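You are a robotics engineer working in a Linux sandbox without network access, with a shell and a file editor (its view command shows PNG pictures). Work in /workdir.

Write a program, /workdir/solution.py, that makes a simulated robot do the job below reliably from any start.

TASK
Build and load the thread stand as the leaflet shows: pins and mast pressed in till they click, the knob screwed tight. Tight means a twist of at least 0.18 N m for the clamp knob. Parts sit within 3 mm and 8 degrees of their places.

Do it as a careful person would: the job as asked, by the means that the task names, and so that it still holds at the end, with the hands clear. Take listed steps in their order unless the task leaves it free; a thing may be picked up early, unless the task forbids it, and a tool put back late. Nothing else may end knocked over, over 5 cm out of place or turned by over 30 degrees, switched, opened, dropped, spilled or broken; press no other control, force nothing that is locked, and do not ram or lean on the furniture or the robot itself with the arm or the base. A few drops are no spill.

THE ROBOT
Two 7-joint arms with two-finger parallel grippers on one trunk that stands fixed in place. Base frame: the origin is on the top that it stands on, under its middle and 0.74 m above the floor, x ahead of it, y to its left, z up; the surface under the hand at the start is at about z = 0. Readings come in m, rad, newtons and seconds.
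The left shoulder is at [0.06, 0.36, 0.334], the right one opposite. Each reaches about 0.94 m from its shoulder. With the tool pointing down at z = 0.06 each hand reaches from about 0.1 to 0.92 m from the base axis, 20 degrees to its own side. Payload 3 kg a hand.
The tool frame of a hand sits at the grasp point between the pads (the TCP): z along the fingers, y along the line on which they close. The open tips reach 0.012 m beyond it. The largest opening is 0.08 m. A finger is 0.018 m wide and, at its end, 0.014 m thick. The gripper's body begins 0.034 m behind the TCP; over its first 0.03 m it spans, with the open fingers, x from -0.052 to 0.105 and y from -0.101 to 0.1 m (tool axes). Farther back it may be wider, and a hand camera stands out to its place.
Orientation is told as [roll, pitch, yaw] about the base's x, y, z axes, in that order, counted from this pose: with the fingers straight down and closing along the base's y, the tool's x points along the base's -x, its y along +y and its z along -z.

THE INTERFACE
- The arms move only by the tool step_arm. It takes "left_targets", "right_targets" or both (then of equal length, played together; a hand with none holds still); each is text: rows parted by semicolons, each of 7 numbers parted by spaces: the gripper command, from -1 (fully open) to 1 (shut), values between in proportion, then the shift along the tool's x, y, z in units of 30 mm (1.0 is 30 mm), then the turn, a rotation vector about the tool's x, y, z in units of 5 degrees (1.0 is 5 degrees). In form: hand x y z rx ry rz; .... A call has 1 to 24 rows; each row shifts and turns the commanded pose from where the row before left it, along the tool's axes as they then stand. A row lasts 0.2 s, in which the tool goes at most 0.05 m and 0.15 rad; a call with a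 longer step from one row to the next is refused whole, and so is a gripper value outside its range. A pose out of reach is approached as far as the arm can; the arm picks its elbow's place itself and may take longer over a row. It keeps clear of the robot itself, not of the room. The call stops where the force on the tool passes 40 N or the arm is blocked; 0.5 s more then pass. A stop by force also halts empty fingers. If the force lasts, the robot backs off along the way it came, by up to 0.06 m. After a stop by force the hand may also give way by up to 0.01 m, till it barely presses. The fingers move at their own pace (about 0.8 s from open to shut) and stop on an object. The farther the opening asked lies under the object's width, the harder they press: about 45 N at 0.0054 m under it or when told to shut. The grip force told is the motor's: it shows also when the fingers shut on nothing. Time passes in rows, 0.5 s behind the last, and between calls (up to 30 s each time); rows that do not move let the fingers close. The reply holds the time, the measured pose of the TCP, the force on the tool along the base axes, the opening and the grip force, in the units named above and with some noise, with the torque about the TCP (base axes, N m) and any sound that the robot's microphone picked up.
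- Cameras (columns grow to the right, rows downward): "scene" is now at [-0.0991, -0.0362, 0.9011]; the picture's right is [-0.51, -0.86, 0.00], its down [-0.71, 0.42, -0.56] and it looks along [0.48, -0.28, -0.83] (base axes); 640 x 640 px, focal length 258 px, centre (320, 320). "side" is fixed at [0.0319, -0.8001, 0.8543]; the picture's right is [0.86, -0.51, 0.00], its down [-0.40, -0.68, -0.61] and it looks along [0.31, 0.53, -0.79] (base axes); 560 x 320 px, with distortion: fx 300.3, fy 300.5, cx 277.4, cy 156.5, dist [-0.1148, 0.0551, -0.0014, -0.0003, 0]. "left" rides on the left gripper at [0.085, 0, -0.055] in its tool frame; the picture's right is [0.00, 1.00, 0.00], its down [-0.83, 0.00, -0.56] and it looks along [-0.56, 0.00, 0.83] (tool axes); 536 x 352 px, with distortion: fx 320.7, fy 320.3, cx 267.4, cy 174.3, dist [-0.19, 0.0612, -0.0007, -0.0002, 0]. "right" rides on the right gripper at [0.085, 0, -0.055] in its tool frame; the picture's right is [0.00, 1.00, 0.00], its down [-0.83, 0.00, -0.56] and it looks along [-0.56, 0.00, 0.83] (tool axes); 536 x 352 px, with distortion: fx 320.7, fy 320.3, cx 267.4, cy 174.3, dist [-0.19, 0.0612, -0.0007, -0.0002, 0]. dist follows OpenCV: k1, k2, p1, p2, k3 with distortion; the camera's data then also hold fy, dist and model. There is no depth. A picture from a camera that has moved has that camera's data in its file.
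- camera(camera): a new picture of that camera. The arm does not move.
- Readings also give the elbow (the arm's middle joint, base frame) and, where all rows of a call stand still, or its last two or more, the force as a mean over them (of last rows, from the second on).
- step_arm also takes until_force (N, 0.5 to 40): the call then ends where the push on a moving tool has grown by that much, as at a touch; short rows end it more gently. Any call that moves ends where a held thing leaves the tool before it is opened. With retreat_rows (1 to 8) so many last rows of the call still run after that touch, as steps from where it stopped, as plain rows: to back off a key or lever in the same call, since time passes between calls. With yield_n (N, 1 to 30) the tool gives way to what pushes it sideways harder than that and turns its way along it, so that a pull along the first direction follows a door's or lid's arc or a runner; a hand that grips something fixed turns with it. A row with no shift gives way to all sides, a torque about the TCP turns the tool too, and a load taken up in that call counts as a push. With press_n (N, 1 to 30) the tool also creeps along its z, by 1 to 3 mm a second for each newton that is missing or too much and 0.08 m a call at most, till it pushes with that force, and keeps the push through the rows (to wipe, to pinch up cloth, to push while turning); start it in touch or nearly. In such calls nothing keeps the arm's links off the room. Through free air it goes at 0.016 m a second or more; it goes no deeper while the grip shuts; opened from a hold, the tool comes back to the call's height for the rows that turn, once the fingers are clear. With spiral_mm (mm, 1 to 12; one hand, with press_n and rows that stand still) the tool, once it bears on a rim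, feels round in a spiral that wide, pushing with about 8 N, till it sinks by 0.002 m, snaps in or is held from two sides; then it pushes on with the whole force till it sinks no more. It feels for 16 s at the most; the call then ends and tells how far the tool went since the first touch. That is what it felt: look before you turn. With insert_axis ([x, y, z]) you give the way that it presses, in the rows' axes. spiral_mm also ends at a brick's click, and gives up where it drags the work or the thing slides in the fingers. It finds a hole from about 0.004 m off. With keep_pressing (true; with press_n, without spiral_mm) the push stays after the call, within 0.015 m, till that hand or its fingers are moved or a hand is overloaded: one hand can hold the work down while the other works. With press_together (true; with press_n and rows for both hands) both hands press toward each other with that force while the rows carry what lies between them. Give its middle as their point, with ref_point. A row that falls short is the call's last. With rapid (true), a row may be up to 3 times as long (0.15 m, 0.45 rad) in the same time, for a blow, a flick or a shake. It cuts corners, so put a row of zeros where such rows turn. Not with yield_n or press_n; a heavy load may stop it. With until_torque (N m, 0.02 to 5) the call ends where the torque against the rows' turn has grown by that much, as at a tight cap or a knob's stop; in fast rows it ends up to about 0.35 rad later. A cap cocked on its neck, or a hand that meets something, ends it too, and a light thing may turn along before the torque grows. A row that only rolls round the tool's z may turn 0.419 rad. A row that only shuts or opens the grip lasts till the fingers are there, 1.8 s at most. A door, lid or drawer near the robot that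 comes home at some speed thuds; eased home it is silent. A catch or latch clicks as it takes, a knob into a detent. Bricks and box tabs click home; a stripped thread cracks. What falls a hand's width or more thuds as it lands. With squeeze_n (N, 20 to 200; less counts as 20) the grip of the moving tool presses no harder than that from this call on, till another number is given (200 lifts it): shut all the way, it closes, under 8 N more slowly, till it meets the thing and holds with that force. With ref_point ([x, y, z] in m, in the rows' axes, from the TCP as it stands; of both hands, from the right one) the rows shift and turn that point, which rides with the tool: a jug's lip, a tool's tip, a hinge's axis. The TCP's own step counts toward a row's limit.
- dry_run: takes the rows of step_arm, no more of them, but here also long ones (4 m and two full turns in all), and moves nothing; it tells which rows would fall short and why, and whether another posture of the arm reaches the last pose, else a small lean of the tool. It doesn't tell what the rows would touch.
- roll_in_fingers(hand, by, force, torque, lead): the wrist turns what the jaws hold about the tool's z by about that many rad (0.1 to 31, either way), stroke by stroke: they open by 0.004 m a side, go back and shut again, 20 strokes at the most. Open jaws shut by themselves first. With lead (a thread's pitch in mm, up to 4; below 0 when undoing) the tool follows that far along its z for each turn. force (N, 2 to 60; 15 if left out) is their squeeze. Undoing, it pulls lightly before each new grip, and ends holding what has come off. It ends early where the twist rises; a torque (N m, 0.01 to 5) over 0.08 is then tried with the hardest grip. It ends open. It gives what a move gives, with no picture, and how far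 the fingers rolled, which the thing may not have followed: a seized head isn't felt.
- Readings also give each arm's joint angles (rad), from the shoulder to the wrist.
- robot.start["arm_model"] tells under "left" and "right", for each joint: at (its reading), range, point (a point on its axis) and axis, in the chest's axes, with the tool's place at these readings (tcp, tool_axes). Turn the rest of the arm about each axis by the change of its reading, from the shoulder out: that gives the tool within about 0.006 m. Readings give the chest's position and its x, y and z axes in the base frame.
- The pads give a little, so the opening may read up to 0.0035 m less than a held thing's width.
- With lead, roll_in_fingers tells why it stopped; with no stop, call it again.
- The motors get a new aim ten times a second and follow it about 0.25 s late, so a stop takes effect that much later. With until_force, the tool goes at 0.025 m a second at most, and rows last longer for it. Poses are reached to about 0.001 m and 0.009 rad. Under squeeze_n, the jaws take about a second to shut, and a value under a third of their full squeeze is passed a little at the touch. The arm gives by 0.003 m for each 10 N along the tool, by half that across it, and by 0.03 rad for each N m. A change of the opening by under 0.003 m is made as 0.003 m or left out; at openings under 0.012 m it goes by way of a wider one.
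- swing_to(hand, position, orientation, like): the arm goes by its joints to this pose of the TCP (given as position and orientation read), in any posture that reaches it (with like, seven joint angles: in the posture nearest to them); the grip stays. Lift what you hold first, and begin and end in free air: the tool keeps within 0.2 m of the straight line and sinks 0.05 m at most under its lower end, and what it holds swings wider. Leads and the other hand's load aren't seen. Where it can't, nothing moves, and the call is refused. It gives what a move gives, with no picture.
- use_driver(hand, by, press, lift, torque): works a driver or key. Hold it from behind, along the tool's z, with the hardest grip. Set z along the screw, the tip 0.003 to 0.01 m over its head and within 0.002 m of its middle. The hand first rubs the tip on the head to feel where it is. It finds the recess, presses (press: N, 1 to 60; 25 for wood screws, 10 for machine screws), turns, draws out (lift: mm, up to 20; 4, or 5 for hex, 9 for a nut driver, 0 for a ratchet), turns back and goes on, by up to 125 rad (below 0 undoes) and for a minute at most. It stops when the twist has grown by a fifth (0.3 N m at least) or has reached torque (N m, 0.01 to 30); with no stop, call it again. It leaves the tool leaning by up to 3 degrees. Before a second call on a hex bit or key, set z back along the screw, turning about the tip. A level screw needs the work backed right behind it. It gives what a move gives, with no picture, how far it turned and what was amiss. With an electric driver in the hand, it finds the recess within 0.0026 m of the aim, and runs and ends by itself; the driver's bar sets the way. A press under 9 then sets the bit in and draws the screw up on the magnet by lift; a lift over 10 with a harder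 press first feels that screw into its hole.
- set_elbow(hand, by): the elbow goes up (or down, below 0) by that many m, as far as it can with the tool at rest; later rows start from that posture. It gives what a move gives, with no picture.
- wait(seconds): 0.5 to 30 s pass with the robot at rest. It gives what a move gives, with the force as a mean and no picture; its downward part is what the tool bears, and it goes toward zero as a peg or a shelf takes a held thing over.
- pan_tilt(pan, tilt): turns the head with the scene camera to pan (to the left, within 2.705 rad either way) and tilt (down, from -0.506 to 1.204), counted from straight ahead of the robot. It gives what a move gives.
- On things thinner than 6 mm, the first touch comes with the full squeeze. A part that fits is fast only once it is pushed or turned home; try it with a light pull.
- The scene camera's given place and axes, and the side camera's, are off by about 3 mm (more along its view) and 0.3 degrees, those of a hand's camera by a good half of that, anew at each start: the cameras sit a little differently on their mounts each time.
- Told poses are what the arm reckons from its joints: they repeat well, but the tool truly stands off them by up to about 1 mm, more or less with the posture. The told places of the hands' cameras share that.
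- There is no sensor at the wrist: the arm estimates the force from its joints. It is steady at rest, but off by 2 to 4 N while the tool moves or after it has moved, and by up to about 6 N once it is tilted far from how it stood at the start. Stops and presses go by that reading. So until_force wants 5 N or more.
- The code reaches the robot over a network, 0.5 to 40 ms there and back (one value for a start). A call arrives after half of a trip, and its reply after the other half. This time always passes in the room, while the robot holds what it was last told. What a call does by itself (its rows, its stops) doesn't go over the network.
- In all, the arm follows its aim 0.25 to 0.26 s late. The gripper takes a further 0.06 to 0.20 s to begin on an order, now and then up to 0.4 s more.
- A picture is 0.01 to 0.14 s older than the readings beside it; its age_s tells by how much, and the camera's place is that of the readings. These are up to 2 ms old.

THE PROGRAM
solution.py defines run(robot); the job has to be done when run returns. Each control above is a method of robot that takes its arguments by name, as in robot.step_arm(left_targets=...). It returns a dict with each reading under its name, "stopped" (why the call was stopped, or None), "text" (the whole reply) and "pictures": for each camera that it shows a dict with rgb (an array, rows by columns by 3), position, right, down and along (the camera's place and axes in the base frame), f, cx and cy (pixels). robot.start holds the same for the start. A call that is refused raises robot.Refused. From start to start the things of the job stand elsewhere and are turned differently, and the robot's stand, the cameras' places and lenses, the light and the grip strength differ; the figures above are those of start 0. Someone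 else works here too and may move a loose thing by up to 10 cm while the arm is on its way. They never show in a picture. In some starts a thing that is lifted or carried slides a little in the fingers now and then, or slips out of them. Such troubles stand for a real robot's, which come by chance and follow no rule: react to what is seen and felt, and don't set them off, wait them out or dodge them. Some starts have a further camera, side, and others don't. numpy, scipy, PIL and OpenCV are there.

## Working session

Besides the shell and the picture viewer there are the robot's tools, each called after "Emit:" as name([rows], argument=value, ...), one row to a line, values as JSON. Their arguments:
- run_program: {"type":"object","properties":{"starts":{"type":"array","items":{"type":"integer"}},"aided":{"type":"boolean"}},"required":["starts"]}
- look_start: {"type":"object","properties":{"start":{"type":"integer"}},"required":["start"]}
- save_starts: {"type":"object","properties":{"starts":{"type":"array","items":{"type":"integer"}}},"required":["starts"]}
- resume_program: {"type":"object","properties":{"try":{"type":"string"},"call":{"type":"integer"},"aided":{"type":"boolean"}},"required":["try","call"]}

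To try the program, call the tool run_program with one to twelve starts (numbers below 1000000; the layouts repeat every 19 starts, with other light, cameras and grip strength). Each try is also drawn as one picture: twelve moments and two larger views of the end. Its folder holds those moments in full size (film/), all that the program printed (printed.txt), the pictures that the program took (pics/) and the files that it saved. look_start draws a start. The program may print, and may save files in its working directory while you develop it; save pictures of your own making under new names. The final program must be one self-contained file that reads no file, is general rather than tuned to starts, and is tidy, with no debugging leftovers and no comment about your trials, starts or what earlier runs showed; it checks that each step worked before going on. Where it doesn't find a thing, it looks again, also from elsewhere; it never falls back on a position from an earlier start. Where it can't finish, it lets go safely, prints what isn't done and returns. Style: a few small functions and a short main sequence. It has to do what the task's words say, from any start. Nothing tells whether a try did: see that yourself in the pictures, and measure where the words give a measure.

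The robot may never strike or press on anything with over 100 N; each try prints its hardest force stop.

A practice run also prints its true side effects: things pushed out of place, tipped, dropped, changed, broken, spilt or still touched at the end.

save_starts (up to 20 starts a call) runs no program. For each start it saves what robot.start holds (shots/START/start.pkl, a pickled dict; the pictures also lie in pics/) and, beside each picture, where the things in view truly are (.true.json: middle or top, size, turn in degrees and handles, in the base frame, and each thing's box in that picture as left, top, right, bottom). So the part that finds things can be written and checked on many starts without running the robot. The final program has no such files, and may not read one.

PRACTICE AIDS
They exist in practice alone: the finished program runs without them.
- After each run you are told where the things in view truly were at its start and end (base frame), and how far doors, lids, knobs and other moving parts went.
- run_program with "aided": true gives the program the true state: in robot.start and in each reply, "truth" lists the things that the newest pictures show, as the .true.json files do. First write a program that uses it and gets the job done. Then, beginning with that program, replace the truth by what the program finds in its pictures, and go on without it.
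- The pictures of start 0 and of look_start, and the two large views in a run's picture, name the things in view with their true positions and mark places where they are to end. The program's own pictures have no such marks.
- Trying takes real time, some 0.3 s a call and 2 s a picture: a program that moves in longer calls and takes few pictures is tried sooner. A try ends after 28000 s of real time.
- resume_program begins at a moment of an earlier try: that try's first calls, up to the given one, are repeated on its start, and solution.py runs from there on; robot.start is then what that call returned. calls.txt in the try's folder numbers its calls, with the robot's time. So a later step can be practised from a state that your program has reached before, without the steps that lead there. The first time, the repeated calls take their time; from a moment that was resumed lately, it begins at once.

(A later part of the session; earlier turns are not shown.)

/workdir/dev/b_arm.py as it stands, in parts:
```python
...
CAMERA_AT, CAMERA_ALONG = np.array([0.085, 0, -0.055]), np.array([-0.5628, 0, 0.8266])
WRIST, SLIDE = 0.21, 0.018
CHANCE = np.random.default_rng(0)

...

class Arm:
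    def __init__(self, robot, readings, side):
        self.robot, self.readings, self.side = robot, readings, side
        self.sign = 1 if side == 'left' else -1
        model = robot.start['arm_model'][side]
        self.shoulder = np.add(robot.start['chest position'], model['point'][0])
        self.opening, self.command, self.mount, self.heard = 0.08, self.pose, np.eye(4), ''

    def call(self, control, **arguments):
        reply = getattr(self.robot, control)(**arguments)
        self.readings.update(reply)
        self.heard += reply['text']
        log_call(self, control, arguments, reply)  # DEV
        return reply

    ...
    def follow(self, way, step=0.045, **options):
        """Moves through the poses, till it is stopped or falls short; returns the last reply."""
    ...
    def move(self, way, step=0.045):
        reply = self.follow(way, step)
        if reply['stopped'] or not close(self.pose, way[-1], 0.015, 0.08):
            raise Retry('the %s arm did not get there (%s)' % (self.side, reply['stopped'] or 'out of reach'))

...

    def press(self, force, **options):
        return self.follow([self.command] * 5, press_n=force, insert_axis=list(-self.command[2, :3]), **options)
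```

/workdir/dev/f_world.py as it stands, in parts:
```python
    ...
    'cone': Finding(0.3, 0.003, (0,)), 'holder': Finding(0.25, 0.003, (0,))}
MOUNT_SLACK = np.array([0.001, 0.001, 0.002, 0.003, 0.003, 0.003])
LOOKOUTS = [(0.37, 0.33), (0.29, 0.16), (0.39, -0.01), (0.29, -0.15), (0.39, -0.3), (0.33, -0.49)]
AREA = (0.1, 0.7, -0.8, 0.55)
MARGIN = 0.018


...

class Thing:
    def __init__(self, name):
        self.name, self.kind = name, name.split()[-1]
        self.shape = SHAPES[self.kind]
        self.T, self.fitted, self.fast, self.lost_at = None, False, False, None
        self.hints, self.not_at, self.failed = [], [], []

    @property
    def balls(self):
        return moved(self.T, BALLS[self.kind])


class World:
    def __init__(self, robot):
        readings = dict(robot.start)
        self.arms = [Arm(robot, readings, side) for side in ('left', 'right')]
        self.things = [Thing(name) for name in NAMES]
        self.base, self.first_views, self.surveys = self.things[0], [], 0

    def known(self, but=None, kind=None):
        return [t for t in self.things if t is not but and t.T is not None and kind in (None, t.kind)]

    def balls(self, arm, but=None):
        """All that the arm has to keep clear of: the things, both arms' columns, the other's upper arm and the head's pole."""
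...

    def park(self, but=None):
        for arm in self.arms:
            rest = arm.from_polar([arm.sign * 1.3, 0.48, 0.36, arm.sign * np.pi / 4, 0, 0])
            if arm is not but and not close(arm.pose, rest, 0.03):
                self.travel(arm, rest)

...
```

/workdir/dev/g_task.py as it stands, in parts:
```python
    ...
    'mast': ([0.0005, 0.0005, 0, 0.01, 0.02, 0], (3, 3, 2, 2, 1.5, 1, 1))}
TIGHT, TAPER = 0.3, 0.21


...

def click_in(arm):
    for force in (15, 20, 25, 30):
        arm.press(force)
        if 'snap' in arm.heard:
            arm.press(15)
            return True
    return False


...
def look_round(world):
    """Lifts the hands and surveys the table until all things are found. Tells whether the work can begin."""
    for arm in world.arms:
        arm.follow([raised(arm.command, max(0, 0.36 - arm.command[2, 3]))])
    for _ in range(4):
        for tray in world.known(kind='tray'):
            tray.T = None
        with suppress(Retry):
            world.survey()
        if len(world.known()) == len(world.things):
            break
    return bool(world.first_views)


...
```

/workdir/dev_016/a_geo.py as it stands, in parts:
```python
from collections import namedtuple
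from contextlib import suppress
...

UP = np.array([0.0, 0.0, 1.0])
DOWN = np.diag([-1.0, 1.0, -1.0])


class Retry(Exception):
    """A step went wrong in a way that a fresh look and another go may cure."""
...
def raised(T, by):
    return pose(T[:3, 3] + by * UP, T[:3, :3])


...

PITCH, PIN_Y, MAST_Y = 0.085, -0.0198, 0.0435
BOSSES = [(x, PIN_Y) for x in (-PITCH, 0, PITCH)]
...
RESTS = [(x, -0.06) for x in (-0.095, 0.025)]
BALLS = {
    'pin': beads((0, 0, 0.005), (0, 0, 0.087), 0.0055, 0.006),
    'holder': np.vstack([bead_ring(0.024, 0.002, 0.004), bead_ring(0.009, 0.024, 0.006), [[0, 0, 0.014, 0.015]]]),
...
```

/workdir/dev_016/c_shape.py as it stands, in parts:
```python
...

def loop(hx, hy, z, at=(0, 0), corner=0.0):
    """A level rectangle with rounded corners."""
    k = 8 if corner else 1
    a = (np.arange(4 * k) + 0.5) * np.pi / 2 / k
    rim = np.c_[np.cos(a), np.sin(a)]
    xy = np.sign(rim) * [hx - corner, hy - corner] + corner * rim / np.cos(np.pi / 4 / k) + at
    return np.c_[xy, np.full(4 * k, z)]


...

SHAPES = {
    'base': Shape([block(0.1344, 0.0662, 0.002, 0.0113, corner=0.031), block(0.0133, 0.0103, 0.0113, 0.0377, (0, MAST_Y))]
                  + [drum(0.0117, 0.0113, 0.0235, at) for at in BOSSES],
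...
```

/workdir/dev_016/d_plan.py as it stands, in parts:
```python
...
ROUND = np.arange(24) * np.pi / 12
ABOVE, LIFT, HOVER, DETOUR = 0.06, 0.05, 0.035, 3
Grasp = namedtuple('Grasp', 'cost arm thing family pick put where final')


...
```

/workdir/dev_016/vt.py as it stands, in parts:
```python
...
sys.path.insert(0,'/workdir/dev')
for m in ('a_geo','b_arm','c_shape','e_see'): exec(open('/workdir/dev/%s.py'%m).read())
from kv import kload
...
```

```bash
cd /workdir; python - <<'E'
def sub(f, a, b):
    s=open(f).read(); assert s.count(a)==1, (f,a,s.count(a)); open(f,'w').write(s.replace(a,b))
A,C,S,B,F,D,G=['dev/%s.py'%n for n in 'a_geo c_shape e_see b_arm f_world d_plan g_task'.split()]
sub(A,'from collections import namedtuple','''"""Builds and loads the thread stand: pins, holders, cones (red, cream, blue), mast, guide, knob.

The things are found by fitting models of their edges to the pictures of the hand cameras. For each part the easiest
grasp with a free way is chosen; the part is put in by touch and checked by eye, ear or twist. After any trouble the hand
is freed, the table is surveyed again and the step is tried anew.

Poses are 4 x 4 matrices in the base frame. A thing's frame lies in the middle of its foot. Units: m, rad, N.
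"""
from collections import namedtuple''')
s=open(A).read()
a=s.index('PITCH, PIN_Y, MAST_Y =')
geo=s[a:]; open(A,'w').write(s[:a].rstrip()+'\n')
geo=geo.replace('''PITCH, PIN_Y, MAST_Y =''','''# Places on the base (bosses for the pins, socket for the mast) and on the rack, the fittings of the pin tray.
PITCH, PIN_Y, MAST_Y =''').replace("BALLS = {\n","BALLS = {  # the room that each thing takes up\n")
sub(C,'''def loop(hx, hy, z''',geo.rstrip()+'''


def loop(hx, hy, z''')
sub(C,"SHAPES = {\n","SHAPES = {  # solids, drawn lines, and spots that show the thing's colour\n")
sub(A,"\n\nUP = np.array","\n\n# ---------------------------------------------------------------- geometry\n\nUP = np.array")
sub(A,"DOWN = np.diag([-1.0, 1.0, -1.0])","DOWN = np.diag([-1.0, 1.0, -1.0])  # the tool's axes at orientation zero")
sub(B,'''WRIST, SLIDE = 0.21, 0.018
''','''WRIST = 0.21  # from the TCP back to the wrist
SLIDE = 0.018  # how far a load may slide down in the fingers
''')
sub(B,'''class Arm:
''','''class Arm:
    """One arm: its readings, the pose and opening last commanded, and how its camera sits on the hand."""

''')
sub(B,'''        reply = getattr(self.robot, control)(**arguments)
''','''        try:
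            reply = getattr(self.robot, control)(**arguments)
        except self.robot.Refused as refusal:
            raise Retry(str(refusal)) from refusal
''')
sub(B,'''    def press(self, force, **options):
''','''    def press(self, force, **options):
        """Presses straight down."""
''')
sub(F,'''MOUNT_SLACK = np.array([0.001, 0.001, 0.002, 0.003, 0.003, 0.003])
LOOKOUTS = [(0.37, 0.33), (0.29, 0.16), (0.39, -0.01), (0.29, -0.15), (0.39, -0.3), (0.33, -0.49)]
AREA = (0.1, 0.7, -0.8, 0.55)
MARGIN = 0.018
''','''MOUNT_SLACK = np.array([0.001, 0.001, 0.002, 0.003, 0.003, 0.003])
AREA = (0.1, 0.7, -0.8, 0.55)  # the table before the robot, and points from which the cameras see all of it
LOOKOUTS = [(0.37, 0.33), (0.29, 0.16), (0.39, -0.01), (0.29, -0.15), (0.39, -0.3), (0.33, -0.49)]
MARGIN = 0.018  # room kept round an arm on its way
''')
sub(F,'''class Thing:
''','''class Thing:
    """T is its pose, or None while unknown. It is `fast` once clicked in or screwed tight, `fitted` once its step is done."""

''')
sub(F,'''class World:
''','''class World:
    """The arms, the things, and the means to move among the things and to find them."""

''')
sub(F,'''    def park(self, but=None):
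''','''    def park(self, but=None):
        """Takes the arms out to their sides."""
''')
sub(D,'''ABOVE, LIFT, HOVER, DETOUR = 0.06, 0.05, 0.035, 3
Grasp = namedtuple('Grasp', 'cost arm thing family pick put where final')
''','''ABOVE, LIFT, HOVER = 0.06, 0.05, 0.035  # heights: of the hand over a grasp, of the first lift, of a part over its place
DETOUR = 3  # the cost of setting a part down on the way to grasp it anew
Grasp = namedtuple('Grasp', 'cost arm thing family pick put where final')
''')
sub(G,'''TIGHT, TAPER = 0.3, 0.21
''','''TIGHT = 0.3  # N m on the knob, with room to spare over the 0.18 asked
TAPER = 0.21  # width that a cone loses for each unit that it slides down in the fingers
''')
sub(G,'''def click_in(arm):
''','''def click_in(arm):
    """Presses harder and harder till the click is heard, then presses the part home."""
''')
sub(G,'''    for arm in world.arms:
        arm.follow([raised(arm.command, max(0, 0.36 - arm.command[2, 3]))])
''','''    for arm in world.arms:
        with suppress(Retry):
            arm.move([raised(arm.command, max(0, 0.36 - arm.command[2, 3]))])
''')
E
cat > dev/final.sh <<'E'
cd /workdir/dev && cat a_geo.py c_shape.py e_see.py b_arm.py f_world.py d_plan.py g_task.py | grep -v '# DEV' > ../solution.py && python3 -m py_compile ../solution.py && wc -l ../solution.py
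E
sh dev/final.sh; python -m pyflakes solution.py 2>&1 | head; awk 'length>130' solution.py | wc -l; awk 'length>120' solution.py | wc -l; sed -n '/the job$/,$p' solution.py
```

```text
1186 ../solution.py
python3.13: No module named pyflakes
4
26
# ---------------------------------------------------------------- the job

STEPS = ([('pin', at) for at in BOSSES] + [('holder', at) for at in BOSSES]
         + list(zip(('red cone', 'cream cone', 'blue cone'), BOSSES))
         + [(name, (0, MAST_Y)) for name in ('mast', 'guide', 'knob')])
CLICKING = ('pin', 'mast')
SWINGING = {  # parts that may swing between the pads: slack of their pose in the hand, and how far off edges are sought
    'guide': ([0.003, 0.0005, 0.003, 0.01, 0.08, 0.01], (12, 8, 5, 3, 2, 1.5, 1, 1)),
    'mast': ([0.0005, 0.0005, 0, 0.01, 0.02, 0], (3, 3, 2, 2, 1.5, 1, 1))}
TIGHT = 0.3  # N m on the knob, with room to spare over the 0.18 asked
TAPER = 0.21  # width that a cone loses for each unit that it slides down in the fingers


def mate_of(world, kind):
    """The thing whose place tells most exactly where a part of this kind has to go."""
    return world.known(kind={'guide': 'mast', 'knob': 'guide'}.get(kind, 'base'))[0]


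def seat_of(world, kind, at):
    T, mate = world.base.T @ pose([*at, PARTS[kind].seat]), mate_of(world, kind)
    if mate is not world.base:
        T[:2, 3] = mate.T[:2, 3]
    return T


def is_seated(thing, seat):
    if thing.kind in CLICKING + ('knob',):
        return thing.fast and close(thing.T, seat, 0.006)
    offset = thing.T[:3, 3] - seat[:3, 3]
    return np.hypot(*offset[:2]) < 0.004 and abs(offset[2]) < 0.006 and (thing.kind != 'guide' or gap(thing.T, seat)[1] < 0.12)


def click_in(arm):
    """Presses harder and harder till the click is heard, then presses the part home."""
    for force in (15, 20, 25, 30):
        arm.press(force)
        if 'snap' in arm.heard:
            arm.press(15)
            return True
    return False


def screw_tight(arm, seat):
    """Runs the knob down its six turns till the twist has risen, the fingertips staying well above the guide."""
    arm.opening = PARTS['knob'].opening
    for turns in range(2, 16, 2):
        tight = 'torque asked' in arm.call('roll_in_fingers', hand=arm.side, by=4 * np.pi, lead=1.0, torque=TIGHT)['text']
        arm.command = arm.pose
        if tight and turns >= 6:
            break
        height = PARTS['knob'].grasp + 0.003 + 0.001 * max(0, 6 - turns)
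        arm.move([pose(seat[:3, 3] + height * UP, aim(heading(arm.pose @ pose(R=DOWN))))], 0.005)
    return tight


class Carry:
    """One move of a part, from where it stands to the stand or to a free spot."""

    def __init__(self, world, grasp, seat):
        self.world, self.grasp, self.seat, self.arm, self.thing = world, grasp, seat, grasp.arm, grasp.thing
        self.kind, self.part = self.thing.kind, PARTS[self.thing.kind]
        self.origin, self.held, self.turned = self.thing.T, inv(grasp.pick), grasp.put @ inv(grasp.pick)
        self.gripped = self.part.width

    def seen(self, thing, **options):
        return self.world.refit(thing, [self.world.look(self.arm)], **options)

    def go(self, T):
        self.world.go(self.arm, T, self.thing, moved(self.held, BALLS[self.kind]))

    def pick_up(self):
        """Takes a closer look at the part, grips and lifts it, and notes how it lies in the hand."""
        arm, thing, pick = self.arm, self.thing, self.grasp.pick
        arm.opening = self.part.opening
        self.world.go(arm, raised(thing.T @ pick, ABOVE))
        if not self.seen(thing, reach=0.006) or not close(thing.T, self.origin, 0.006):
            raise Retry('it is no longer where it was')
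        self.origin, at = thing.T, thing.T @ pick
        if self.kind in CLICKING:
            at[:3, :3] = spin(heading(thing.T)) @ pick[:3, :3]
        arm.descend(at, (0.035, 0.02, 0.008, 0), force=10)
        if arm.pose[2, 3] > at[2, 3] + 0.003:
            raise Retry('the fingers met something on their way to it')
        arm.grip(0, squeeze_n=self.part.squeeze)
        if abs(arm.width - self.part.width) > 0.005:
            thing.not_at += [thing.T] * (arm.width < 0.002)
            arm.grip(self.part.opening)
            raise Retry('the fingers missed it')
        off = inv(arm.pose) @ thing.T @ pick
        self.held = pose(off[:3, 3] * [1, 0, 1], turn([0, off[0, 2], 0])) @ inv(pick)
        self.gripped, thing.fast = arm.width, False
        arm.move([raised(arm.command, LIFT)], 0.012)

    def sight(self):
        """With the part over its place, measures what is to take it. Returns how the part lies in the hand."""
        world, thing, view = self.world, self.thing, self.world.look(self.arm)
        thing.T = self.arm.pose @ self.held
        if self.kind == 'cone':
            thing.T = raised(thing.T, np.clip((self.arm.width - self.gripped) / TAPER, -0.03, 0))
        if self.kind in SWINGING:
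            slack, reaches = SWINGING[self.kind]
            thing.T = fit(thing.shape, [view], thing.T, slack, reaches=reaches, about=self.arm.pose)[0]
        if not any(world.refit(mate, [view], reach=0.006) for mate in (mate_of(world, self.kind), world.base)):
            raise Retry('the stand is no longer where it was')
        return inv(self.arm.pose) @ thing.T

    def lower(self, where, held, spiral=4):
        """Lowers the part into an opening, feeling for it if stopped at the rim. Tells whether it went in."""
        arm, part, put = self.arm, self.part, where @ inv(held)
        depth, inside = part.entry - part.release, put[2, 3] + part.inside - part.release

        def entered():
            return arm.pose[2, 3] < inside or 'snap' in arm.heard

        arm.heard = ''
        arm.descend(put, [depth + height for height in (0.022, 0.014, 0.007, 0.002)] + [-0.004], tip=held[:3, 3])
        for feel in [] if self.kind == 'mast' else [{}, dict(spiral_mm=spiral), dict(spiral_mm=spiral)]:
            if entered():
                break
            if 'sank' in arm.press(8, **feel)['text']:
                if self.kind == 'pin':
                    return True
                arm.descend(arm.command, [min(0, put[2, 3] - 0.004 - arm.command[2, 3])])
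            elif feel:
                break
        return entered()

    def insert(self):
        """Fits the part to the stand; after a miss it looks afresh, and later aims a little aside."""
        arm, part = self.arm, self.part
        for attempt in range(8):
            held = self.sight()
            aside = pose(0.0012 * (attempt > 1) * spin(2.4 * attempt)[:, 0] + (part.release - part.seat) * UP)
            if self.lower(aside @ self.seat() @ self.turned, held, 3 + attempt):
                if self.kind not in CLICKING or click_in(arm):
                    return
            elif self.kind == 'mast':
                hanging = arm.pose @ self.held
                self.held = inv(arm.pose) @ raised(hanging, part.entry - hanging[2, 3])
            top = hover(self.grasp)
            arm.move([raised(arm.command, max(0, top[2, 3] - arm.command[2, 3])), top], 0.012)
        raise Retry('it does not go in')

    def put_down(self):
        """Takes the part to its place, lets go and sees that it is there."""
        arm, thing, where = self.arm, self.thing, self.grasp.where
        self.go(hover(self.grasp))
        if self.grasp.final:
            self.insert()
            where = self.seat()
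            thing.fast = screw_tight(arm, where) if self.kind == 'knob' else self.kind in CLICKING
        else:
            arm.descend(where @ self.turned @ inv(self.held), (0.02, -0.004))
        thing.T = where @ self.turned
        arm.grip(self.part.opening)
        arm.move([raised(arm.command, ABOVE)], 0.02)
        if not self.seen(thing, rise=0.003 * (self.grasp.final and not thing.fast), reach=0.002):
            raise Retry('it is not where it was put')
        if self.grasp.final and not is_seated(thing, self.seat()):
            raise Retry('it does not sit right')

    def give_up(self):
        """Puts back what the hand still holds, or failing that sets it down where it is, and lifts the hand clear."""
        arm, thing = self.arm, self.thing
        thing.lost_at, thing.hints = arm.pose[:2, 3], [self.origin, self.seat()]
        thing.failed.append(self.grasp)
        if arm.holds:
            with suppress(Retry):
                self.go(raised(self.origin @ self.grasp.pick, LIFT))
                thing.T = self.origin
                if self.kind in CLICKING:
                    self.lower(self.origin, self.held)
            with suppress(Retry):
                arm.descend(arm.command, [-arm.command[2, 3]], step=0.002)
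        with suppress(Retry):
            arm.grip(self.part.opening)
            arm.follow([raised(arm.command, np.clip(0.2 - arm.command[2, 3], 0.03, 0.12))], 0.02, until_force=15)


def move_part(world, name, seat):
    """Brings a part of this name to the seat, or to a free spot on the way there. Returns the part."""
    spare = [t for t in world.things if t.name == name and not t.fitted]
    spare = [t for t in spare if np.linalg.norm((t.T - seat())[:2, 3]) < 0.03][:1] or spare
    if is_seated(spare[0], seat()):
        return spare[0]
    part = PARTS[spare[0].kind]
    carry = Carry(world, choose(world, spare, raised(seat(), part.release - part.seat)), seat)
    try:
        carry.pick_up()
        carry.put_down()
    except Retry:
        carry.give_up()
        raise
    return carry.thing


def fit_part(world, name, at):
    """One step of the leaflet, tried until the part is seen to sit in its place."""
    seat = partial(seat_of, world, name.split()[-1], at)
    for _ in range(12):
        try:
            for thing in world.things:
                if thing.T is None and thing.kind in PARTS:
                    raise Retry('the %s is not in sight' % thing.name)
            thing = move_part(world, name, seat)
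            thing.fitted = is_seated(thing, seat())
            if thing.fitted:
                return True
        except Retry as trouble:
            print('%s: %s' % (name, trouble))
            with suppress(Retry):
                world.survey()
    return False


def look_round(world):
    """Lifts the hands and surveys the table until all things are found. Tells whether the work can begin."""
    for arm in world.arms:
        with suppress(Retry):
            arm.move([raised(arm.command, max(0, 0.36 - arm.command[2, 3]))])
    for _ in range(4):
        for tray in world.known(kind='tray'):
            tray.T = None
        with suppress(Retry):
            world.survey()
        if len(world.known()) == len(world.things):
            break
    return bool(world.first_views)


def run(robot):
    world = World(robot)
    steps = list(STEPS)
    if look_round(world):
        while steps and fit_part(world, *steps[0]):
            steps.pop(0)
    for arm in world.arms:
        with suppress(Retry):
            world.park(but=arm)
    print('Not done: ' + ', '.join(name for name, _ in steps) if steps else 'The thread stand is built and loaded.')
```

```bash
cd /workdir; cp -r dev dev_019; cp solution.py dev_019/final_019.py; grep -c -E "note\(|truth|open\(|DEV|pickle" solution.py
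```

```text
0
```

Emit:
run_program(starts=[1006,1007,1008,1009,1010,1011,1012,1013,1014,1015])

```text
start 1006: the program ran to its end; ended at 795 s after 439 calls; force stops 0; side effects: none; picture: runs/019_start1006/film.png
truly, at the start (base frame, m): thread stand base middle [0.214, -0.006, 0.019], turned 175.0 degrees; cone holder middle [0.235, 0.186, 0.019], turned -90.0 degrees; red thread cone middle [0.325, 0.274, 0.052], turned -90.0 degrees; cone holder middle [0.325, 0.186, 0.019], turned -90.0 degrees; cream thread cone middle [0.415, 0.274, 0.052], turned -90.0 degrees; cone holder middle [0.426, 0.059, 0.015], turned -69.0 degrees; blue thread cone middle [0.24, 0.282, 0.052], turned 92.0 degrees; thread guide middle [0.29, -0.328, 0.019], turned 180.0 degrees; spool pin middle [0.23, -0.255, 0.05], turned -90.0 degrees; spool pin middle [0.29, -0.255, 0.05], turned -90.0 degrees; spool pin middle [0.35, -0.255, 0.05], turned -90.0 degrees; guide mast middle [0.42, -0.255, 0.115], turned -90.0 degrees; clamp knob middle [0.43, -0.345, 0.013], turned -90.0 degrees; thread stand leaflet middle [0.596, -0.019, 0.133], turned -91.0 degrees; pin tray middle [0.325, -0.3, 0.013], turned -90.0 degrees; cone tray middle [0.325, 0.23, 0.006], turned -90.0 degrees
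truly, at the end (base frame, m): thread stand base middle [0.213, -0.007, 0.019], turned 175.0 degrees; cone holder middle [0.215, 0.013, 0.039], turned -22.0 degrees; red thread cone middle [0.3, 0.005, 0.077], turned -125.0 degrees; cone holder middle [0.13, 0.02, 0.039], turned -64.0 degrees; cream thread cone middle [0.216, 0.014, 0.077], turned -171.0 degrees; cone holder middle [0.299, 0.005, 0.039], turned -90.0 degrees; blue thread cone middle [0.129, 0.022, 0.077], turned 117.0 degrees; thread guide middle [0.215, -0.021, 0.218], turned 169.0 degrees; spool pin middle [0.3, 0.005, 0.058], turned -50.0 degrees; spool pin middle [0.215, 0.013, 0.058], turned -65.0 degrees; spool pin middle [0.13, 0.02, 0.058], turned 86.0 degrees; guide mast middle [0.21, -0.05, 0.123], turned -5.0 degrees; clamp knob middle [0.21, -0.05, 0.233], turned 14.0 degrees; teal towel middle [0.293, -0.563, 0.02], its own corners [[0.214, -0.58, 0.003], [0.318, -0.487, 0.004], [0.429, -0.587, 0.003], [0.23, -0.662, 0.005]], 31% lying open
holder: it slipped out of the fingers
The thread stand is built and loaded.

start 1007: the program ran to its end; ended at 1323 s after 867 calls; force stops 3, the hardest at 64 N; side effects: none; picture: runs/019_start1007/film.png
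truly, at the start (base frame, m): thread stand base middle [0.258, -0.24, 0.019], turned -93.0 degrees; cone holder middle [0.235, -0.014, 0.019], turned -90.0 degrees; red thread cone middle [0.325, 0.074, 0.052], turned -90.0 degrees; cone holder middle [0.387, -0.01, 0.019], turned 121.0 degrees; cream thread cone middle [0.415, 0.074, 0.052], turned -90.0 degrees; cone holder middle [0.399, -0.179, 0.015], turned -148.0 degrees; blue thread cone middle [0.235, 0.074, 0.052], turned -90.0 degrees; thread guide middle [0.204, -0.55, 0.019], turned 179.0 degrees; spool pin middle [0.23, -0.455, 0.05], turned -90.0 degrees; spool pin middle [0.29, -0.455, 0.05], turned -90.0 degrees; spool pin middle [0.35, -0.455, 0.05], turned -90.0 degrees; guide mast middle [0.42, -0.455, 0.115], turned -90.0 degrees; clamp knob middle [0.43, -0.545, 0.013], turned -90.0 degrees; pin tray middle [0.325, -0.5, 0.013], turned -90.0 degrees; thread stand leaflet middle [0.579, -0.26, 0.133], turned -90.0 degrees; teal towel middle [0.293, -0.763, 0.02], its own corners [[0.214, -0.78, 0.003], [0.318, -0.687, 0.004], [0.429, -0.787, 0.003], [0.23, -0.862, 0.005]], 31% lying open
truly, at the end (base frame, m): thread stand base middle [0.259, -0.241, 0.019], turned -94.0 degrees; cone holder middle [0.235, -0.325, 0.039], turned 10.0 degrees; red thread cone middle [0.246, -0.155, 0.077], turned -64.0 degrees; cone holder middle [0.24, -0.24, 0.039], turned -48.0 degrees; cream thread cone middle [0.239, -0.239, 0.077], turned -124.0 degrees; cone holder middle [0.245, -0.155, 0.039], turned -168.0 degrees; blue thread cone middle [0.234, -0.325, 0.077], turned -93.0 degrees; thread guide middle [0.368, -0.335, 0.044], turned -166.0 degrees; spool pin middle [0.24, -0.24, 0.058], turned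 0.0 degrees; spool pin middle [0.245, -0.155, 0.058], turned -20.0 degrees; spool pin middle [0.234, -0.324, 0.058], turned 28.0 degrees; guide mast middle [0.397, -0.438, 0.042], turned -164.0 degrees; clamp knob middle [0.369, -0.331, 0.075], turned -138.0 degrees; teal towel middle [0.293, -0.763, 0.02], its own corners [[0.214, -0.78, 0.003], [0.318, -0.687, 0.004], [0.429, -0.787, 0.003], [0.23, -0.862, 0.005]], 31% lying open
knob: it does not go in
knob: the right arm did not get there (stopped in row 16 (right hand): the force on the tool passed its limit at 46 N (the readings are from after the stop); the commanded pose is now the measured one)
knob: the right arm did not get there (stopped in row 15 (right hand): the force on the tool passed its limit at 64 N (the readings are from after the stop); the commanded pose is now the measured one)
knob: the knob is not in sight
knob: the knob is not in sight
knob: the knob is not in sight
knob: the knob is not in sight
knob: the knob is not in sight
knob: the knob is not in sight
knob: the fingers missed it
knob: it is no longer where it was
knob: it is no longer where it was
Not done: knob

start 1008: the program ran to its end; ended at 820 s after 419 calls; force stops 0; side effects: none; picture: runs/019_start1008/film.png
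truly, at the start (base frame, m): thread stand base middle [0.317, -0.057, 0.019], turned 144.0 degrees; cone holder middle [0.245, 0.192, 0.019], turned -93.0 degrees; red thread cone middle [0.34, 0.274, 0.052], turned -93.0 degrees; cone holder middle [0.335, 0.187, 0.019], turned -93.0 degrees; cream thread cone middle [0.43, 0.269, 0.052], turned -93.0 degrees; cone holder middle [0.43, 0.195, 0.019], turned 180.0 degrees; blue thread cone middle [0.268, 0.302, 0.052], turned 91.0 degrees; thread guide middle [0.233, -0.344, 0.019], turned 172.0 degrees; spool pin middle [0.242, -0.259, 0.05], turned -92.0 degrees; spool pin middle [0.302, -0.261, 0.05], turned -92.0 degrees; spool pin middle [0.362, -0.263, 0.05], turned -92.0 degrees; guide mast middle [0.432, -0.266, 0.115], turned -92.0 degrees; clamp knob middle [0.438, -0.356, 0.013], turned -92.0 degrees; thread stand leaflet middle [0.595, -0.035, 0.133], turned -90.0 degrees; pin tray middle [0.335, -0.307, 0.013], turned -92.0 degrees; cone tray middle [0.337, 0.231, 0.006], turned -93.0 degrees
truly, at the end (base frame, m): thread stand base middle [0.316, -0.057, 0.019], turned 144.0 degrees; cone holder middle [0.327, -0.041, 0.039], turned -42.0 degrees; red thread cone middle [0.397, -0.092, 0.077], turned -129.0 degrees; cone holder middle [0.396, -0.091, 0.039], turned -97.0 degrees; cream thread cone middle [0.327, -0.041, 0.077], turned -115.0 degrees; cone holder middle [0.259, 0.008, 0.039], turned 84.0 degrees; blue thread cone middle [0.259, 0.008, 0.077], turned 70.0 degrees; thread guide middle [0.308, -0.068, 0.218], turned 144.0 degrees; spool pin middle [0.397, -0.091, 0.058], turned -51.0 degrees; spool pin middle [0.328, -0.041, 0.058], turned -50.0 degrees; spool pin middle [0.259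, 0.008, 0.058], turned 10.0 degrees; guide mast middle [0.291, -0.092, 0.123], turned -35.0 degrees; clamp knob middle [0.291, -0.092, 0.233], turned -6.0 degrees; teal towel middle [0.293, -0.563, 0.02], its own corners [[0.214, -0.58, 0.003], [0.319, -0.487, 0.004], [0.429, -0.587, 0.003], [0.23, -0.662, 0.005]], 31% lying open
guide: it slipped out of the fingers
The thread stand is built and loaded.

start 1009: the program ran to its end; ended at 830 s after 469 calls; force stops 0; side effects: none; picture: runs/019_start1009/film.png
truly, at the start (base frame, m): thread stand base middle [0.332, -0.049, 0.019], turned -37.0 degrees; cone holder middle [0.237, 0.191, 0.019], turned -93.0 degrees; red thread cone middle [0.331, 0.275, 0.052], turned -93.0 degrees; cone holder middle [0.327, 0.187, 0.019], turned -93.0 degrees; cream thread cone middle [0.421, 0.271, 0.052], turned -93.0 degrees; cone holder middle [0.417, 0.183, 0.019], turned -93.0 degrees; blue thread cone middle [0.241, 0.279, 0.052], turned -93.0 degrees; thread guide middle [0.293, -0.362, 0.019], turned 20.0 degrees; spool pin middle [0.244, -0.272, 0.05], turned -90.0 degrees; spool pin middle [0.304, -0.272, 0.05], turned -90.0 degrees; spool pin middle [0.364, -0.273, 0.05], turned -90.0 degrees; guide mast middle [0.434, -0.273, 0.115], turned -90.0 degrees; clamp knob middle [0.443, -0.363, 0.013], turned -90.0 degrees; thread stand leaflet middle [0.6, -0.081, 0.133], turned -89.0 degrees; pin tray middle [0.339, -0.317, 0.013], turned -90.0 degrees; cone tray middle [0.329, 0.231, 0.006], turned -93.0 degrees
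truly, at the end (base frame, m): thread stand base middle [0.332, -0.049, 0.019], turned -37.0 degrees; cone holder middle [0.389, -0.116, 0.039], turned -54.0 degrees; red thread cone middle [0.252, -0.015, 0.077], turned -115.0 degrees; cone holder middle [0.252, -0.014, 0.039], turned -179.0 degrees; cream thread cone middle [0.319, -0.065, 0.077], turned -115.0 degrees; cone holder middle [0.321, -0.064, 0.039], turned -114.0 degrees; blue thread cone middle [0.389, -0.116, 0.077], turned -115.0 degrees; thread guide middle [0.343, -0.04, 0.218], turned -31.0 degrees; spool pin middle [0.252, -0.014, 0.058], turned -67.0 degrees; spool pin middle [0.32, -0.064, 0.058], turned -52.0 degrees; spool pin middle [0.388, -0.115, 0.058], turned 23.0 degrees; guide mast middle [0.358, -0.014, 0.123], turned -36.0 degrees; clamp knob middle [0.358, -0.014, 0.233], turned -6.0 degrees; teal towel middle [0.293, -0.563, 0.02], its own corners [[0.214, -0.58, 0.003], [0.319, -0.487, 0.004], [0.429, -0.587, 0.003], [0.23, -0.662, 0.005]], 31% lying open
guide: the left arm did not get there (stopped in row 10 (left hand): the arm was blocked (arm near the other arm); the commanded pose is now the measured one)
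The thread stand is built and loaded.

start 1010: the program ran to its end; ended at 1391 s after 878 calls; force stops 0; side effects: none; picture: runs/019_start1010/film.png
truly, at the start (base frame, m): thread stand base middle [0.228, -0.143, 0.019], turned 71.0 degrees; cone holder middle [0.235, 0.086, 0.019], turned -90.0 degrees; red thread cone middle [0.325, 0.174, 0.052], turned -90.0 degrees; cone holder middle [0.403, 0.088, 0.019], turned 15.0 degrees; cream thread cone middle [0.415, 0.174, 0.052], turned -90.0 degrees; cone holder middle [0.41, -0.044, 0.015], turned 20.0 degrees; blue thread cone middle [0.235, 0.174, 0.052], turned -90.0 degrees; thread guide middle [0.266, -0.476, 0.017], turned -29.0 degrees; spool pin middle [0.23, -0.355, 0.05], turned -90.0 degrees; spool pin middle [0.29, -0.355, 0.05], turned -90.0 degrees; spool pin middle [0.35, -0.355, 0.05], turned -90.0 degrees; guide mast middle [0.42, -0.355, 0.115], turned -90.0 degrees; clamp knob middle [0.43, -0.445, 0.013], turned -90.0 degrees; thread stand leaflet middle [0.588, -0.205, 0.133], turned -90.0 degrees; pin tray middle [0.325, -0.4, 0.013], turned -90.0 degrees; teal towel middle [0.293, -0.663, 0.02], its own corners [[0.214, -0.68, 0.003], [0.318, -0.587, 0.004], [0.429, -0.687, 0.003], [0.23, -0.762, 0.005]], 31% lying open
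truly, at the end (base frame, m): thread stand base middle [0.226, -0.143, 0.019], turned 72.0 degrees; cone holder middle [0.271, -0.068, 0.039], turned -93.0 degrees; red thread cone middle [0.219, -0.23, 0.077], turned -168.0 degrees; cone holder middle [0.245, -0.148, 0.039], turned 48.0 degrees; cream thread cone middle [0.245, -0.147, 0.077], turned -122.0 degrees; cone holder middle [0.218, -0.229, 0.039], turned 17.0 degrees; blue thread cone middle [0.271, -0.069, 0.077], turned -108.0 degrees; thread guide middle [0.178, -0.156, 0.08], turned 162.0 degrees; spool pin middle [0.245, -0.149, 0.058], turned -49.0 degrees; spool pin middle [0.271, -0.068, 0.058], turned -122.0 degrees; spool pin middle [0.218, -0.23, 0.058], turned 117.0 degrees; guide mast middle [0.199, -0.065, 0.035], turned -13.0 degrees; clamp knob middle [0.173, -0.177, 0.053], turned 110.0 degrees; teal towel middle [0.293, -0.663, 0.02], its own corners [[0.214, -0.68, 0.003], [0.318, -0.587, 0.004], [0.429, -0.687, 0.003], [0.23, -0.762, 0.005]], 31% lying open
knob: it is not where it was put
knob: the knob is not in sight
knob: the knob is not in sight
knob: it is no longer where it was
knob: it is no longer where it was
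knob: the knob is not in sight
knob: it is no longer where it was
knob: it is no longer where it was
knob: it is no longer where it was
knob: it is no longer where it was
knob: it is no longer where it was
knob: it is no longer where it was
Not done: knob

start 1011: the program ran to its end; ended at 1832 s after 986 calls; force stops 4, the hardest at 76 N; side effects: none; picture: runs/019_start1011/film.png
truly, at the start (base frame, m): thread stand base middle [0.327, -0.268, 0.019], turned -12.0 degrees; cone holder middle [0.235, -0.014, 0.019], turned -90.0 degrees; red thread cone middle [0.325, 0.074, 0.052], turned -90.0 degrees; cone holder middle [0.325, -0.014, 0.019], turned -90.0 degrees; cream thread cone middle [0.415, 0.074, 0.052], turned -90.0 degrees; cone holder middle [0.415, -0.014, 0.019], turned -90.0 degrees; blue thread cone middle [0.235, 0.074, 0.052], turned -90.0 degrees; thread guide middle [0.198, -0.56, 0.018], turned -16.0 degrees; spool pin middle [0.242, -0.463, 0.05], turned -87.0 degrees; spool pin middle [0.302, -0.46, 0.05], turned -87.0 degrees; spool pin middle [0.362, -0.456, 0.05], turned -87.0 degrees; guide mast middle [0.431, -0.453, 0.115], turned -87.0 degrees; clamp knob middle [0.446, -0.542, 0.013], turned -87.0 degrees; thread stand leaflet middle [0.595, -0.235, 0.133], turned -90.0 degrees; pin tray middle [0.339, -0.503, 0.013], turned -87.0 degrees; cone tray middle [0.325, 0.03, 0.006], turned -90.0 degrees
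truly, at the end (base frame, m): thread stand base middle [0.327, -0.268, 0.019], turned -12.0 degrees; cone holder middle [0.24, -0.269, 0.039], turned -3.0 degrees; red thread cone middle [0.24, -0.271, 0.077], turned -72.0 degrees; cone holder middle [0.323, -0.288, 0.039], turned -39.0 degrees; cream thread cone middle [0.324, -0.287, 0.077], turned -146.0 degrees; cone holder middle [0.407, -0.304, 0.039], turned -168.0 degrees; blue thread cone middle [0.408, -0.305, 0.077], turned 173.0 degrees; thread guide middle [0.211, -0.417, 0.006], turned -60.0 degrees; spool pin middle [0.407, -0.304, 0.059], turned 14.0 degrees; spool pin middle [0.24, -0.27, 0.058], turned -23.0 degrees; spool pin middle [0.323, -0.288, 0.058], turned -100.0 degrees; guide mast middle [0.403, -0.414, 0.029], turned -105.0 degrees; clamp knob middle [0.538, -0.424, 0.02], turned 28.0 degrees; teal towel middle [0.293, -0.763, 0.02], its own corners [[0.214, -0.78, 0.003], [0.319, -0.687, 0.004], [0.429, -0.787, 0.003], [0.23, -0.862, 0.005]], 31% lying open
pin: the right arm did not get there (stopped in row 15 (right hand): the force on the tool passed its limit at 49 N (the readings are from after the stop); the commanded pose is now the measured one)
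pin: the right arm did not get there (stopped in row 13 (right hand): the force on the tool passed its limit at 76 N (the readings are from after the stop); the commanded pose is now the measured one)
pin: the right arm did not get there (stopped in row 15 (right hand): the force on the tool passed its limit at 56 N (the readings are from after the stop); the commanded pose is now the measured one)
blue cone: it slipped out of the fingers
mast: it is no longer where it was
mast: the mast is not in sight
mast: the mast is not in sight
mast: the mast is not in sight
mast: the fingers missed it
mast: it is no longer where it was
mast: the right arm did not get there (stopped in row 7 (right hand): the force on the tool passed its limit at 66 N (the readings are from after the stop); the commanded pose is now the measured one)
mast: the mast is not in sight
mast: the mast is not in sight
mast: the mast is not in sight
mast: the mast is not in sight
mast: the mast is not in sight
Not done: mast, guide, knob

start 1012: the program ran to its end; ended at 723 s after 4258 calls; force stops 0; side effects: none; picture: runs/019_start1012/film.png
truly, at the start (base frame, m): thread stand base middle [0.262, 0.005, 0.019], turned -92.0 degrees; cone holder middle [0.235, 0.236, 0.019], turned -90.0 degrees; red thread cone middle [0.325, 0.324, 0.052], turned -90.0 degrees; cone holder middle [0.325, 0.236, 0.019], turned -90.0 degrees; cream thread cone middle [0.415, 0.324, 0.052], turned -90.0 degrees; cone holder middle [0.395, 0.073, 0.015], turned 130.0 degrees; blue thread cone middle [0.235, 0.324, 0.052], turned -90.0 degrees; thread guide middle [0.303, -0.351, 0.013], turned 6.0 degrees; spool pin middle [0.23, -0.205, 0.05], turned -90.0 degrees; spool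 pin middle [0.29, -0.205, 0.05], turned -90.0 degrees; spool pin middle [0.35, -0.205, 0.05], turned -90.0 degrees; guide mast middle [0.42, -0.205, 0.115], turned -90.0 degrees; clamp knob middle [0.43, -0.295, 0.013], turned -90.0 degrees; thread stand leaflet middle [0.591, -0.055, 0.133], turned -90.0 degrees; yellow t-shirt middle [0.509, 0.54, 0.002], its own corners (two of the hem, then the upper outer ends) [[0.326, 0.675, 0.002], [0.327, 0.406, 0.005], [0.596, 0.331, 0.003], [0.596, 0.749, 0.003]], the middle of its top edge [0.67, 0.54, 0.002], 100% lying open; cone tray middle [0.325, 0.28, 0.006], turned -90.0 degrees
truly, at the end (base frame, m): thread stand base middle [0.262, 0.005, 0.019], turned -92.0 degrees; cone holder middle [0.333, 0.244, 0.019], turned -79.0 degrees; red thread cone middle [0.325, 0.324, 0.052], turned -90.0 degrees; cone holder middle [0.243, 0.006, 0.039], turned -77.0 degrees; cream thread cone middle [0.415, 0.324, 0.052], turned -90.0 degrees; cone holder middle [0.245, 0.09, 0.039], turned 159.0 degrees; blue thread cone middle [0.235, 0.324, 0.052], turned -90.0 degrees; thread guide middle [0.303, -0.351, 0.013], turned 6.0 degrees; spool pin middle [0.245, 0.091, 0.058], turned -61.0 degrees; spool pin middle [0.242, 0.005, 0.058], turned -62.0 degrees; spool pin middle [0.24, -0.08, 0.058], turned -90.0 degrees; guide mast middle [0.42, -0.205, 0.115], turned -90.0 degrees; clamp knob middle [0.43, -0.295, 0.013], turned -90.0 degrees; cone tray middle [0.325, 0.28, 0.006], turned -90.0 degrees; yellow t-shirt middle [0.509, 0.54, 0.002], its own corners (two of the hem, then the upper outer ends) [[0.326, 0.675, 0.002], [0.327, 0.406, 0.005], [0.596, 0.331, 0.003], [0.596, 0.749, 0.003]], the middle of its top edge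 [0.67, 0.54, 0.002], 100% lying open
holder: it is no longer where it was
holder: the right arm finds no free way
holder: the right arm finds no free way
holder: the right arm finds no free way
holder: the right arm finds no free way
holder: the right arm finds no free way
holder: the right arm finds no free way
holder: the right arm finds no free way
holder: the right arm finds no free way
holder: the right arm finds no free way
holder: the right arm finds no free way
holder: the right arm finds no free way
Not done: holder, red cone, cream cone, blue cone, mast, guide, knob

start 1013: the program ran to its end; ended at 972 s after 646 calls; force stops 0; side effects: none; picture: runs/019_start1013/film.png
truly, at the start (base frame, m): thread stand base middle [0.256, 0.02, 0.019], turned 5.0 degrees; cone holder middle [0.231, 0.196, 0.019], turned 83.0 degrees; red thread cone middle [0.325, 0.274, 0.052], turned -90.0 degrees; cone holder middle [0.308, 0.194, 0.019], turned -13.0 degrees; cream thread cone middle [0.415, 0.274, 0.052], turned -90.0 degrees; cone holder middle [0.415, 0.186, 0.019], turned -90.0 degrees; blue thread cone middle [0.235, 0.274, 0.052], turned -90.0 degrees; thread guide middle [0.289, -0.331, 0.019], turned 178.0 degrees; spool pin middle [0.232, -0.256, 0.05], turned -92.0 degrees; spool pin middle [0.292, -0.258, 0.05], turned -92.0 degrees; spool pin middle [0.352, -0.261, 0.05], turned -92.0 degrees; guide mast middle [0.421, -0.263, 0.115], turned -92.0 degrees; clamp knob middle [0.428, -0.353, 0.013], turned -92.0 degrees; thread stand leaflet middle [0.583, -0.056, 0.133], turned -91.0 degrees; pin tray middle [0.325, -0.305, 0.013], turned -92.0 degrees; cone tray middle [0.325, 0.23, 0.006], turned -90.0 degrees
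truly, at the end (base frame, m): thread stand base middle [0.256, 0.02, 0.019], turned 5.0 degrees; cone holder middle [0.343, 0.008, 0.039], turned -63.0 degrees; red thread cone middle [0.173, -0.008, 0.077], turned -100.0 degrees; cone holder middle [0.257, 0.002, 0.039], turned 36.0 degrees; cream thread cone middle [0.339, 0.276, 0.027], turned -91.0 degrees; cone holder middle [0.173, -0.006, 0.039], turned -160.0 degrees; blue thread cone middle [0.235, 0.274, 0.052], turned -90.0 degrees; thread guide middle [0.289, -0.331, 0.019], turned 178.0 degrees; spool pin middle [0.173, -0.006, 0.058], turned -70.0 degrees; spool pin middle [0.257, 0.001, 0.058], turned -55.0 degrees; spool pin middle [0.343, 0.007, 0.058], turned 50.0 degrees; guide mast middle [0.421, -0.263, 0.115], turned -92.0 degrees; clamp knob middle [0.428, -0.353, 0.013], turned -92.0 degrees; teal towel middle [0.293, -0.563, 0.02], its own corners [[0.214, -0.58, 0.003], [0.318, -0.487, 0.004], [0.429, -0.587, 0.003], [0.23, -0.662, 0.005]], 31% lying open
cream cone: it slipped out of the fingers
cream cone: the cream cone is not in sight
cream cone: the cream cone is not in sight
cream cone: the cream cone is not in sight
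cream cone: the cream cone is not in sight
cream cone: the cream cone is not in sight
cream cone: the cream cone is not in sight
cream cone: the cream cone is not in sight
cream cone: the cream cone is not in sight
cream cone: the cream cone is not in sight
cream cone: the cream cone is not in sight
cream cone: the cream cone is not in sight
Not done: cream cone, blue cone, mast, guide, knob

start 1014: the program ran to its end; ended at 1466 s after 847 calls; force stops 0; side effects: none; picture: runs/019_start1014/film.png
truly, at the start (base frame, m): thread stand base middle [0.251, 0.06, 0.019], turned -102.0 degrees; cone holder middle [0.235, 0.286, 0.019], turned -90.0 degrees; red thread cone middle [0.259, 0.378, 0.052], turned -89.0 degrees; cone holder middle [0.307, 0.297, 0.019], turned -90.0 degrees; cream thread cone middle [0.415, 0.374, 0.052], turned -90.0 degrees; cone holder middle [0.416, 0.143, 0.015], turned -135.0 degrees; blue thread cone middle [0.409, 0.289, 0.052], turned -91.0 degrees; thread guide middle [0.274, -0.248, 0.017], turned -19.0 degrees; spool pin middle [0.23, -0.155, 0.05], turned -90.0 degrees; spool pin middle [0.29, -0.155, 0.05], turned -90.0 degrees; spool pin middle [0.35, -0.155, 0.05], turned -90.0 degrees; guide mast middle [0.42, -0.155, 0.115], turned -90.0 degrees; clamp knob middle [0.43, -0.245, 0.013], turned -90.0 degrees; thread stand leaflet middle [0.589, 0.029, 0.133], turned -91.0 degrees; pin tray middle [0.325, -0.2, 0.013], turned -90.0 degrees; cone tray middle [0.325, 0.33, 0.006], turned -90.0 degrees
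truly, at the end (base frame, m): thread stand base middle [0.252, 0.059, 0.019], turned -103.0 degrees; cone holder middle [0.214, -0.02, 0.039], turned -106.0 degrees; red thread cone middle [0.25, 0.147, 0.077], turned -162.0 degrees; cone holder middle [0.251, 0.147, 0.039], turned 34.0 degrees; cream thread cone middle [0.232, 0.064, 0.077], turned -147.0 degrees; cone holder middle [0.232, 0.063, 0.039], turned 152.0 degrees; blue thread cone middle [0.214, -0.019, 0.077], turned -149.0 degrees; thread guide middle [0.265, 0.056, 0.218], turned -103.0 degrees; spool pin middle [0.232, 0.064, 0.058], turned -70.0 degrees; spool pin middle [0.251, 0.147, 0.058], turned -27.0 degrees; spool pin middle [0.214, -0.02, 0.058], turned -86.0 degrees; guide mast middle [0.294, 0.05, 0.123], turned -103.0 degrees; clamp knob middle [0.224, 0.104, 0.021], turned -119.0 degrees
holder: the fingers met something on their way to it
knob: it is not where it was put
knob: the knob is not in sight
knob: the knob is not in sight
knob: the knob is not in sight
knob: the knob is not in sight
knob: the knob is not in sight
knob: the knob is not in sight
knob: the knob is not in sight
knob: the knob is not in sight
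knob: the knob is not in sight
knob: the knob is not in sight
knob: the knob is not in sight
Not done: knob

start 1015: the program ran to its end; ended at 836 s after 420 calls; force stops 0; side effects: none; picture: runs/019_start1015/film.png
truly, at the start (base frame, m): thread stand base middle [0.229, 0.004, 0.019], turned -147.0 degrees; cone holder middle [0.221, 0.249, 0.019], turned 6.0 degrees; red thread cone middle [0.325, 0.324, 0.052], turned -90.0 degrees; cone holder middle [0.325, 0.236, 0.019], turned -90.0 degrees; cream thread cone middle [0.415, 0.324, 0.052], turned -90.0 degrees; cone holder middle [0.429, 0.103, 0.015], turned -112.0 degrees; blue thread cone middle [0.235, 0.324, 0.052], turned -90.0 degrees; thread guide middle [0.226, -0.298, 0.016], turned 12.0 degrees; spool pin middle [0.23, -0.205, 0.05], turned -90.0 degrees; spool pin middle [0.29, -0.205, 0.05], turned -90.0 degrees; spool pin middle [0.35, -0.205, 0.05], turned -90.0 degrees; guide mast middle [0.42, -0.205, 0.115], turned -90.0 degrees; clamp knob middle [0.43, -0.295, 0.013], turned -90.0 degrees; thread stand leaflet middle [0.582, -0.002, 0.133], turned -90.0 degrees; cone tray middle [0.325, 0.28, 0.006], turned -90.0 degrees; yellow t-shirt middle [0.509, 0.54, 0.002], its own corners (two of the hem, then the upper outer ends) [[0.326, 0.675, 0.002], [0.327, 0.406, 0.005], [0.596, 0.331, 0.003], [0.596, 0.749, 0.003]], the middle of its top edge [0.67, 0.54, 0.002], 100% lying open
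truly, at the end (base frame, m): thread stand base middle [0.229, 0.004, 0.019], turned -147.0 degrees; cone holder middle [0.147, -0.027, 0.039], turned 40.0 degrees; red thread cone middle [0.29, 0.069, 0.077], turned -116.0 degrees; cone holder middle [0.219, 0.02, 0.039], turned -86.0 degrees; cream thread cone middle [0.22, 0.021, 0.077], turned -162.0 degrees; cone holder middle [0.29, 0.067, 0.039], turned 175.0 degrees; blue thread cone middle [0.147, -0.026, 0.077], turned -41.0 degrees; thread guide middle [0.237, -0.008, 0.218], turned -147.0 degrees; spool pin middle [0.289, 0.067, 0.058], turned -57.0 degrees; spool pin middle [0.218, 0.02, 0.058], turned -72.0 degrees; spool pin middle [0.147, -0.027, 0.058], turned -55.0 degrees; guide mast middle [0.253, -0.033, 0.123], turned -146.0 degrees; clamp knob middle [0.253, -0.033, 0.233], turned 6.0 degrees
The thread stand is built and loaded.
```

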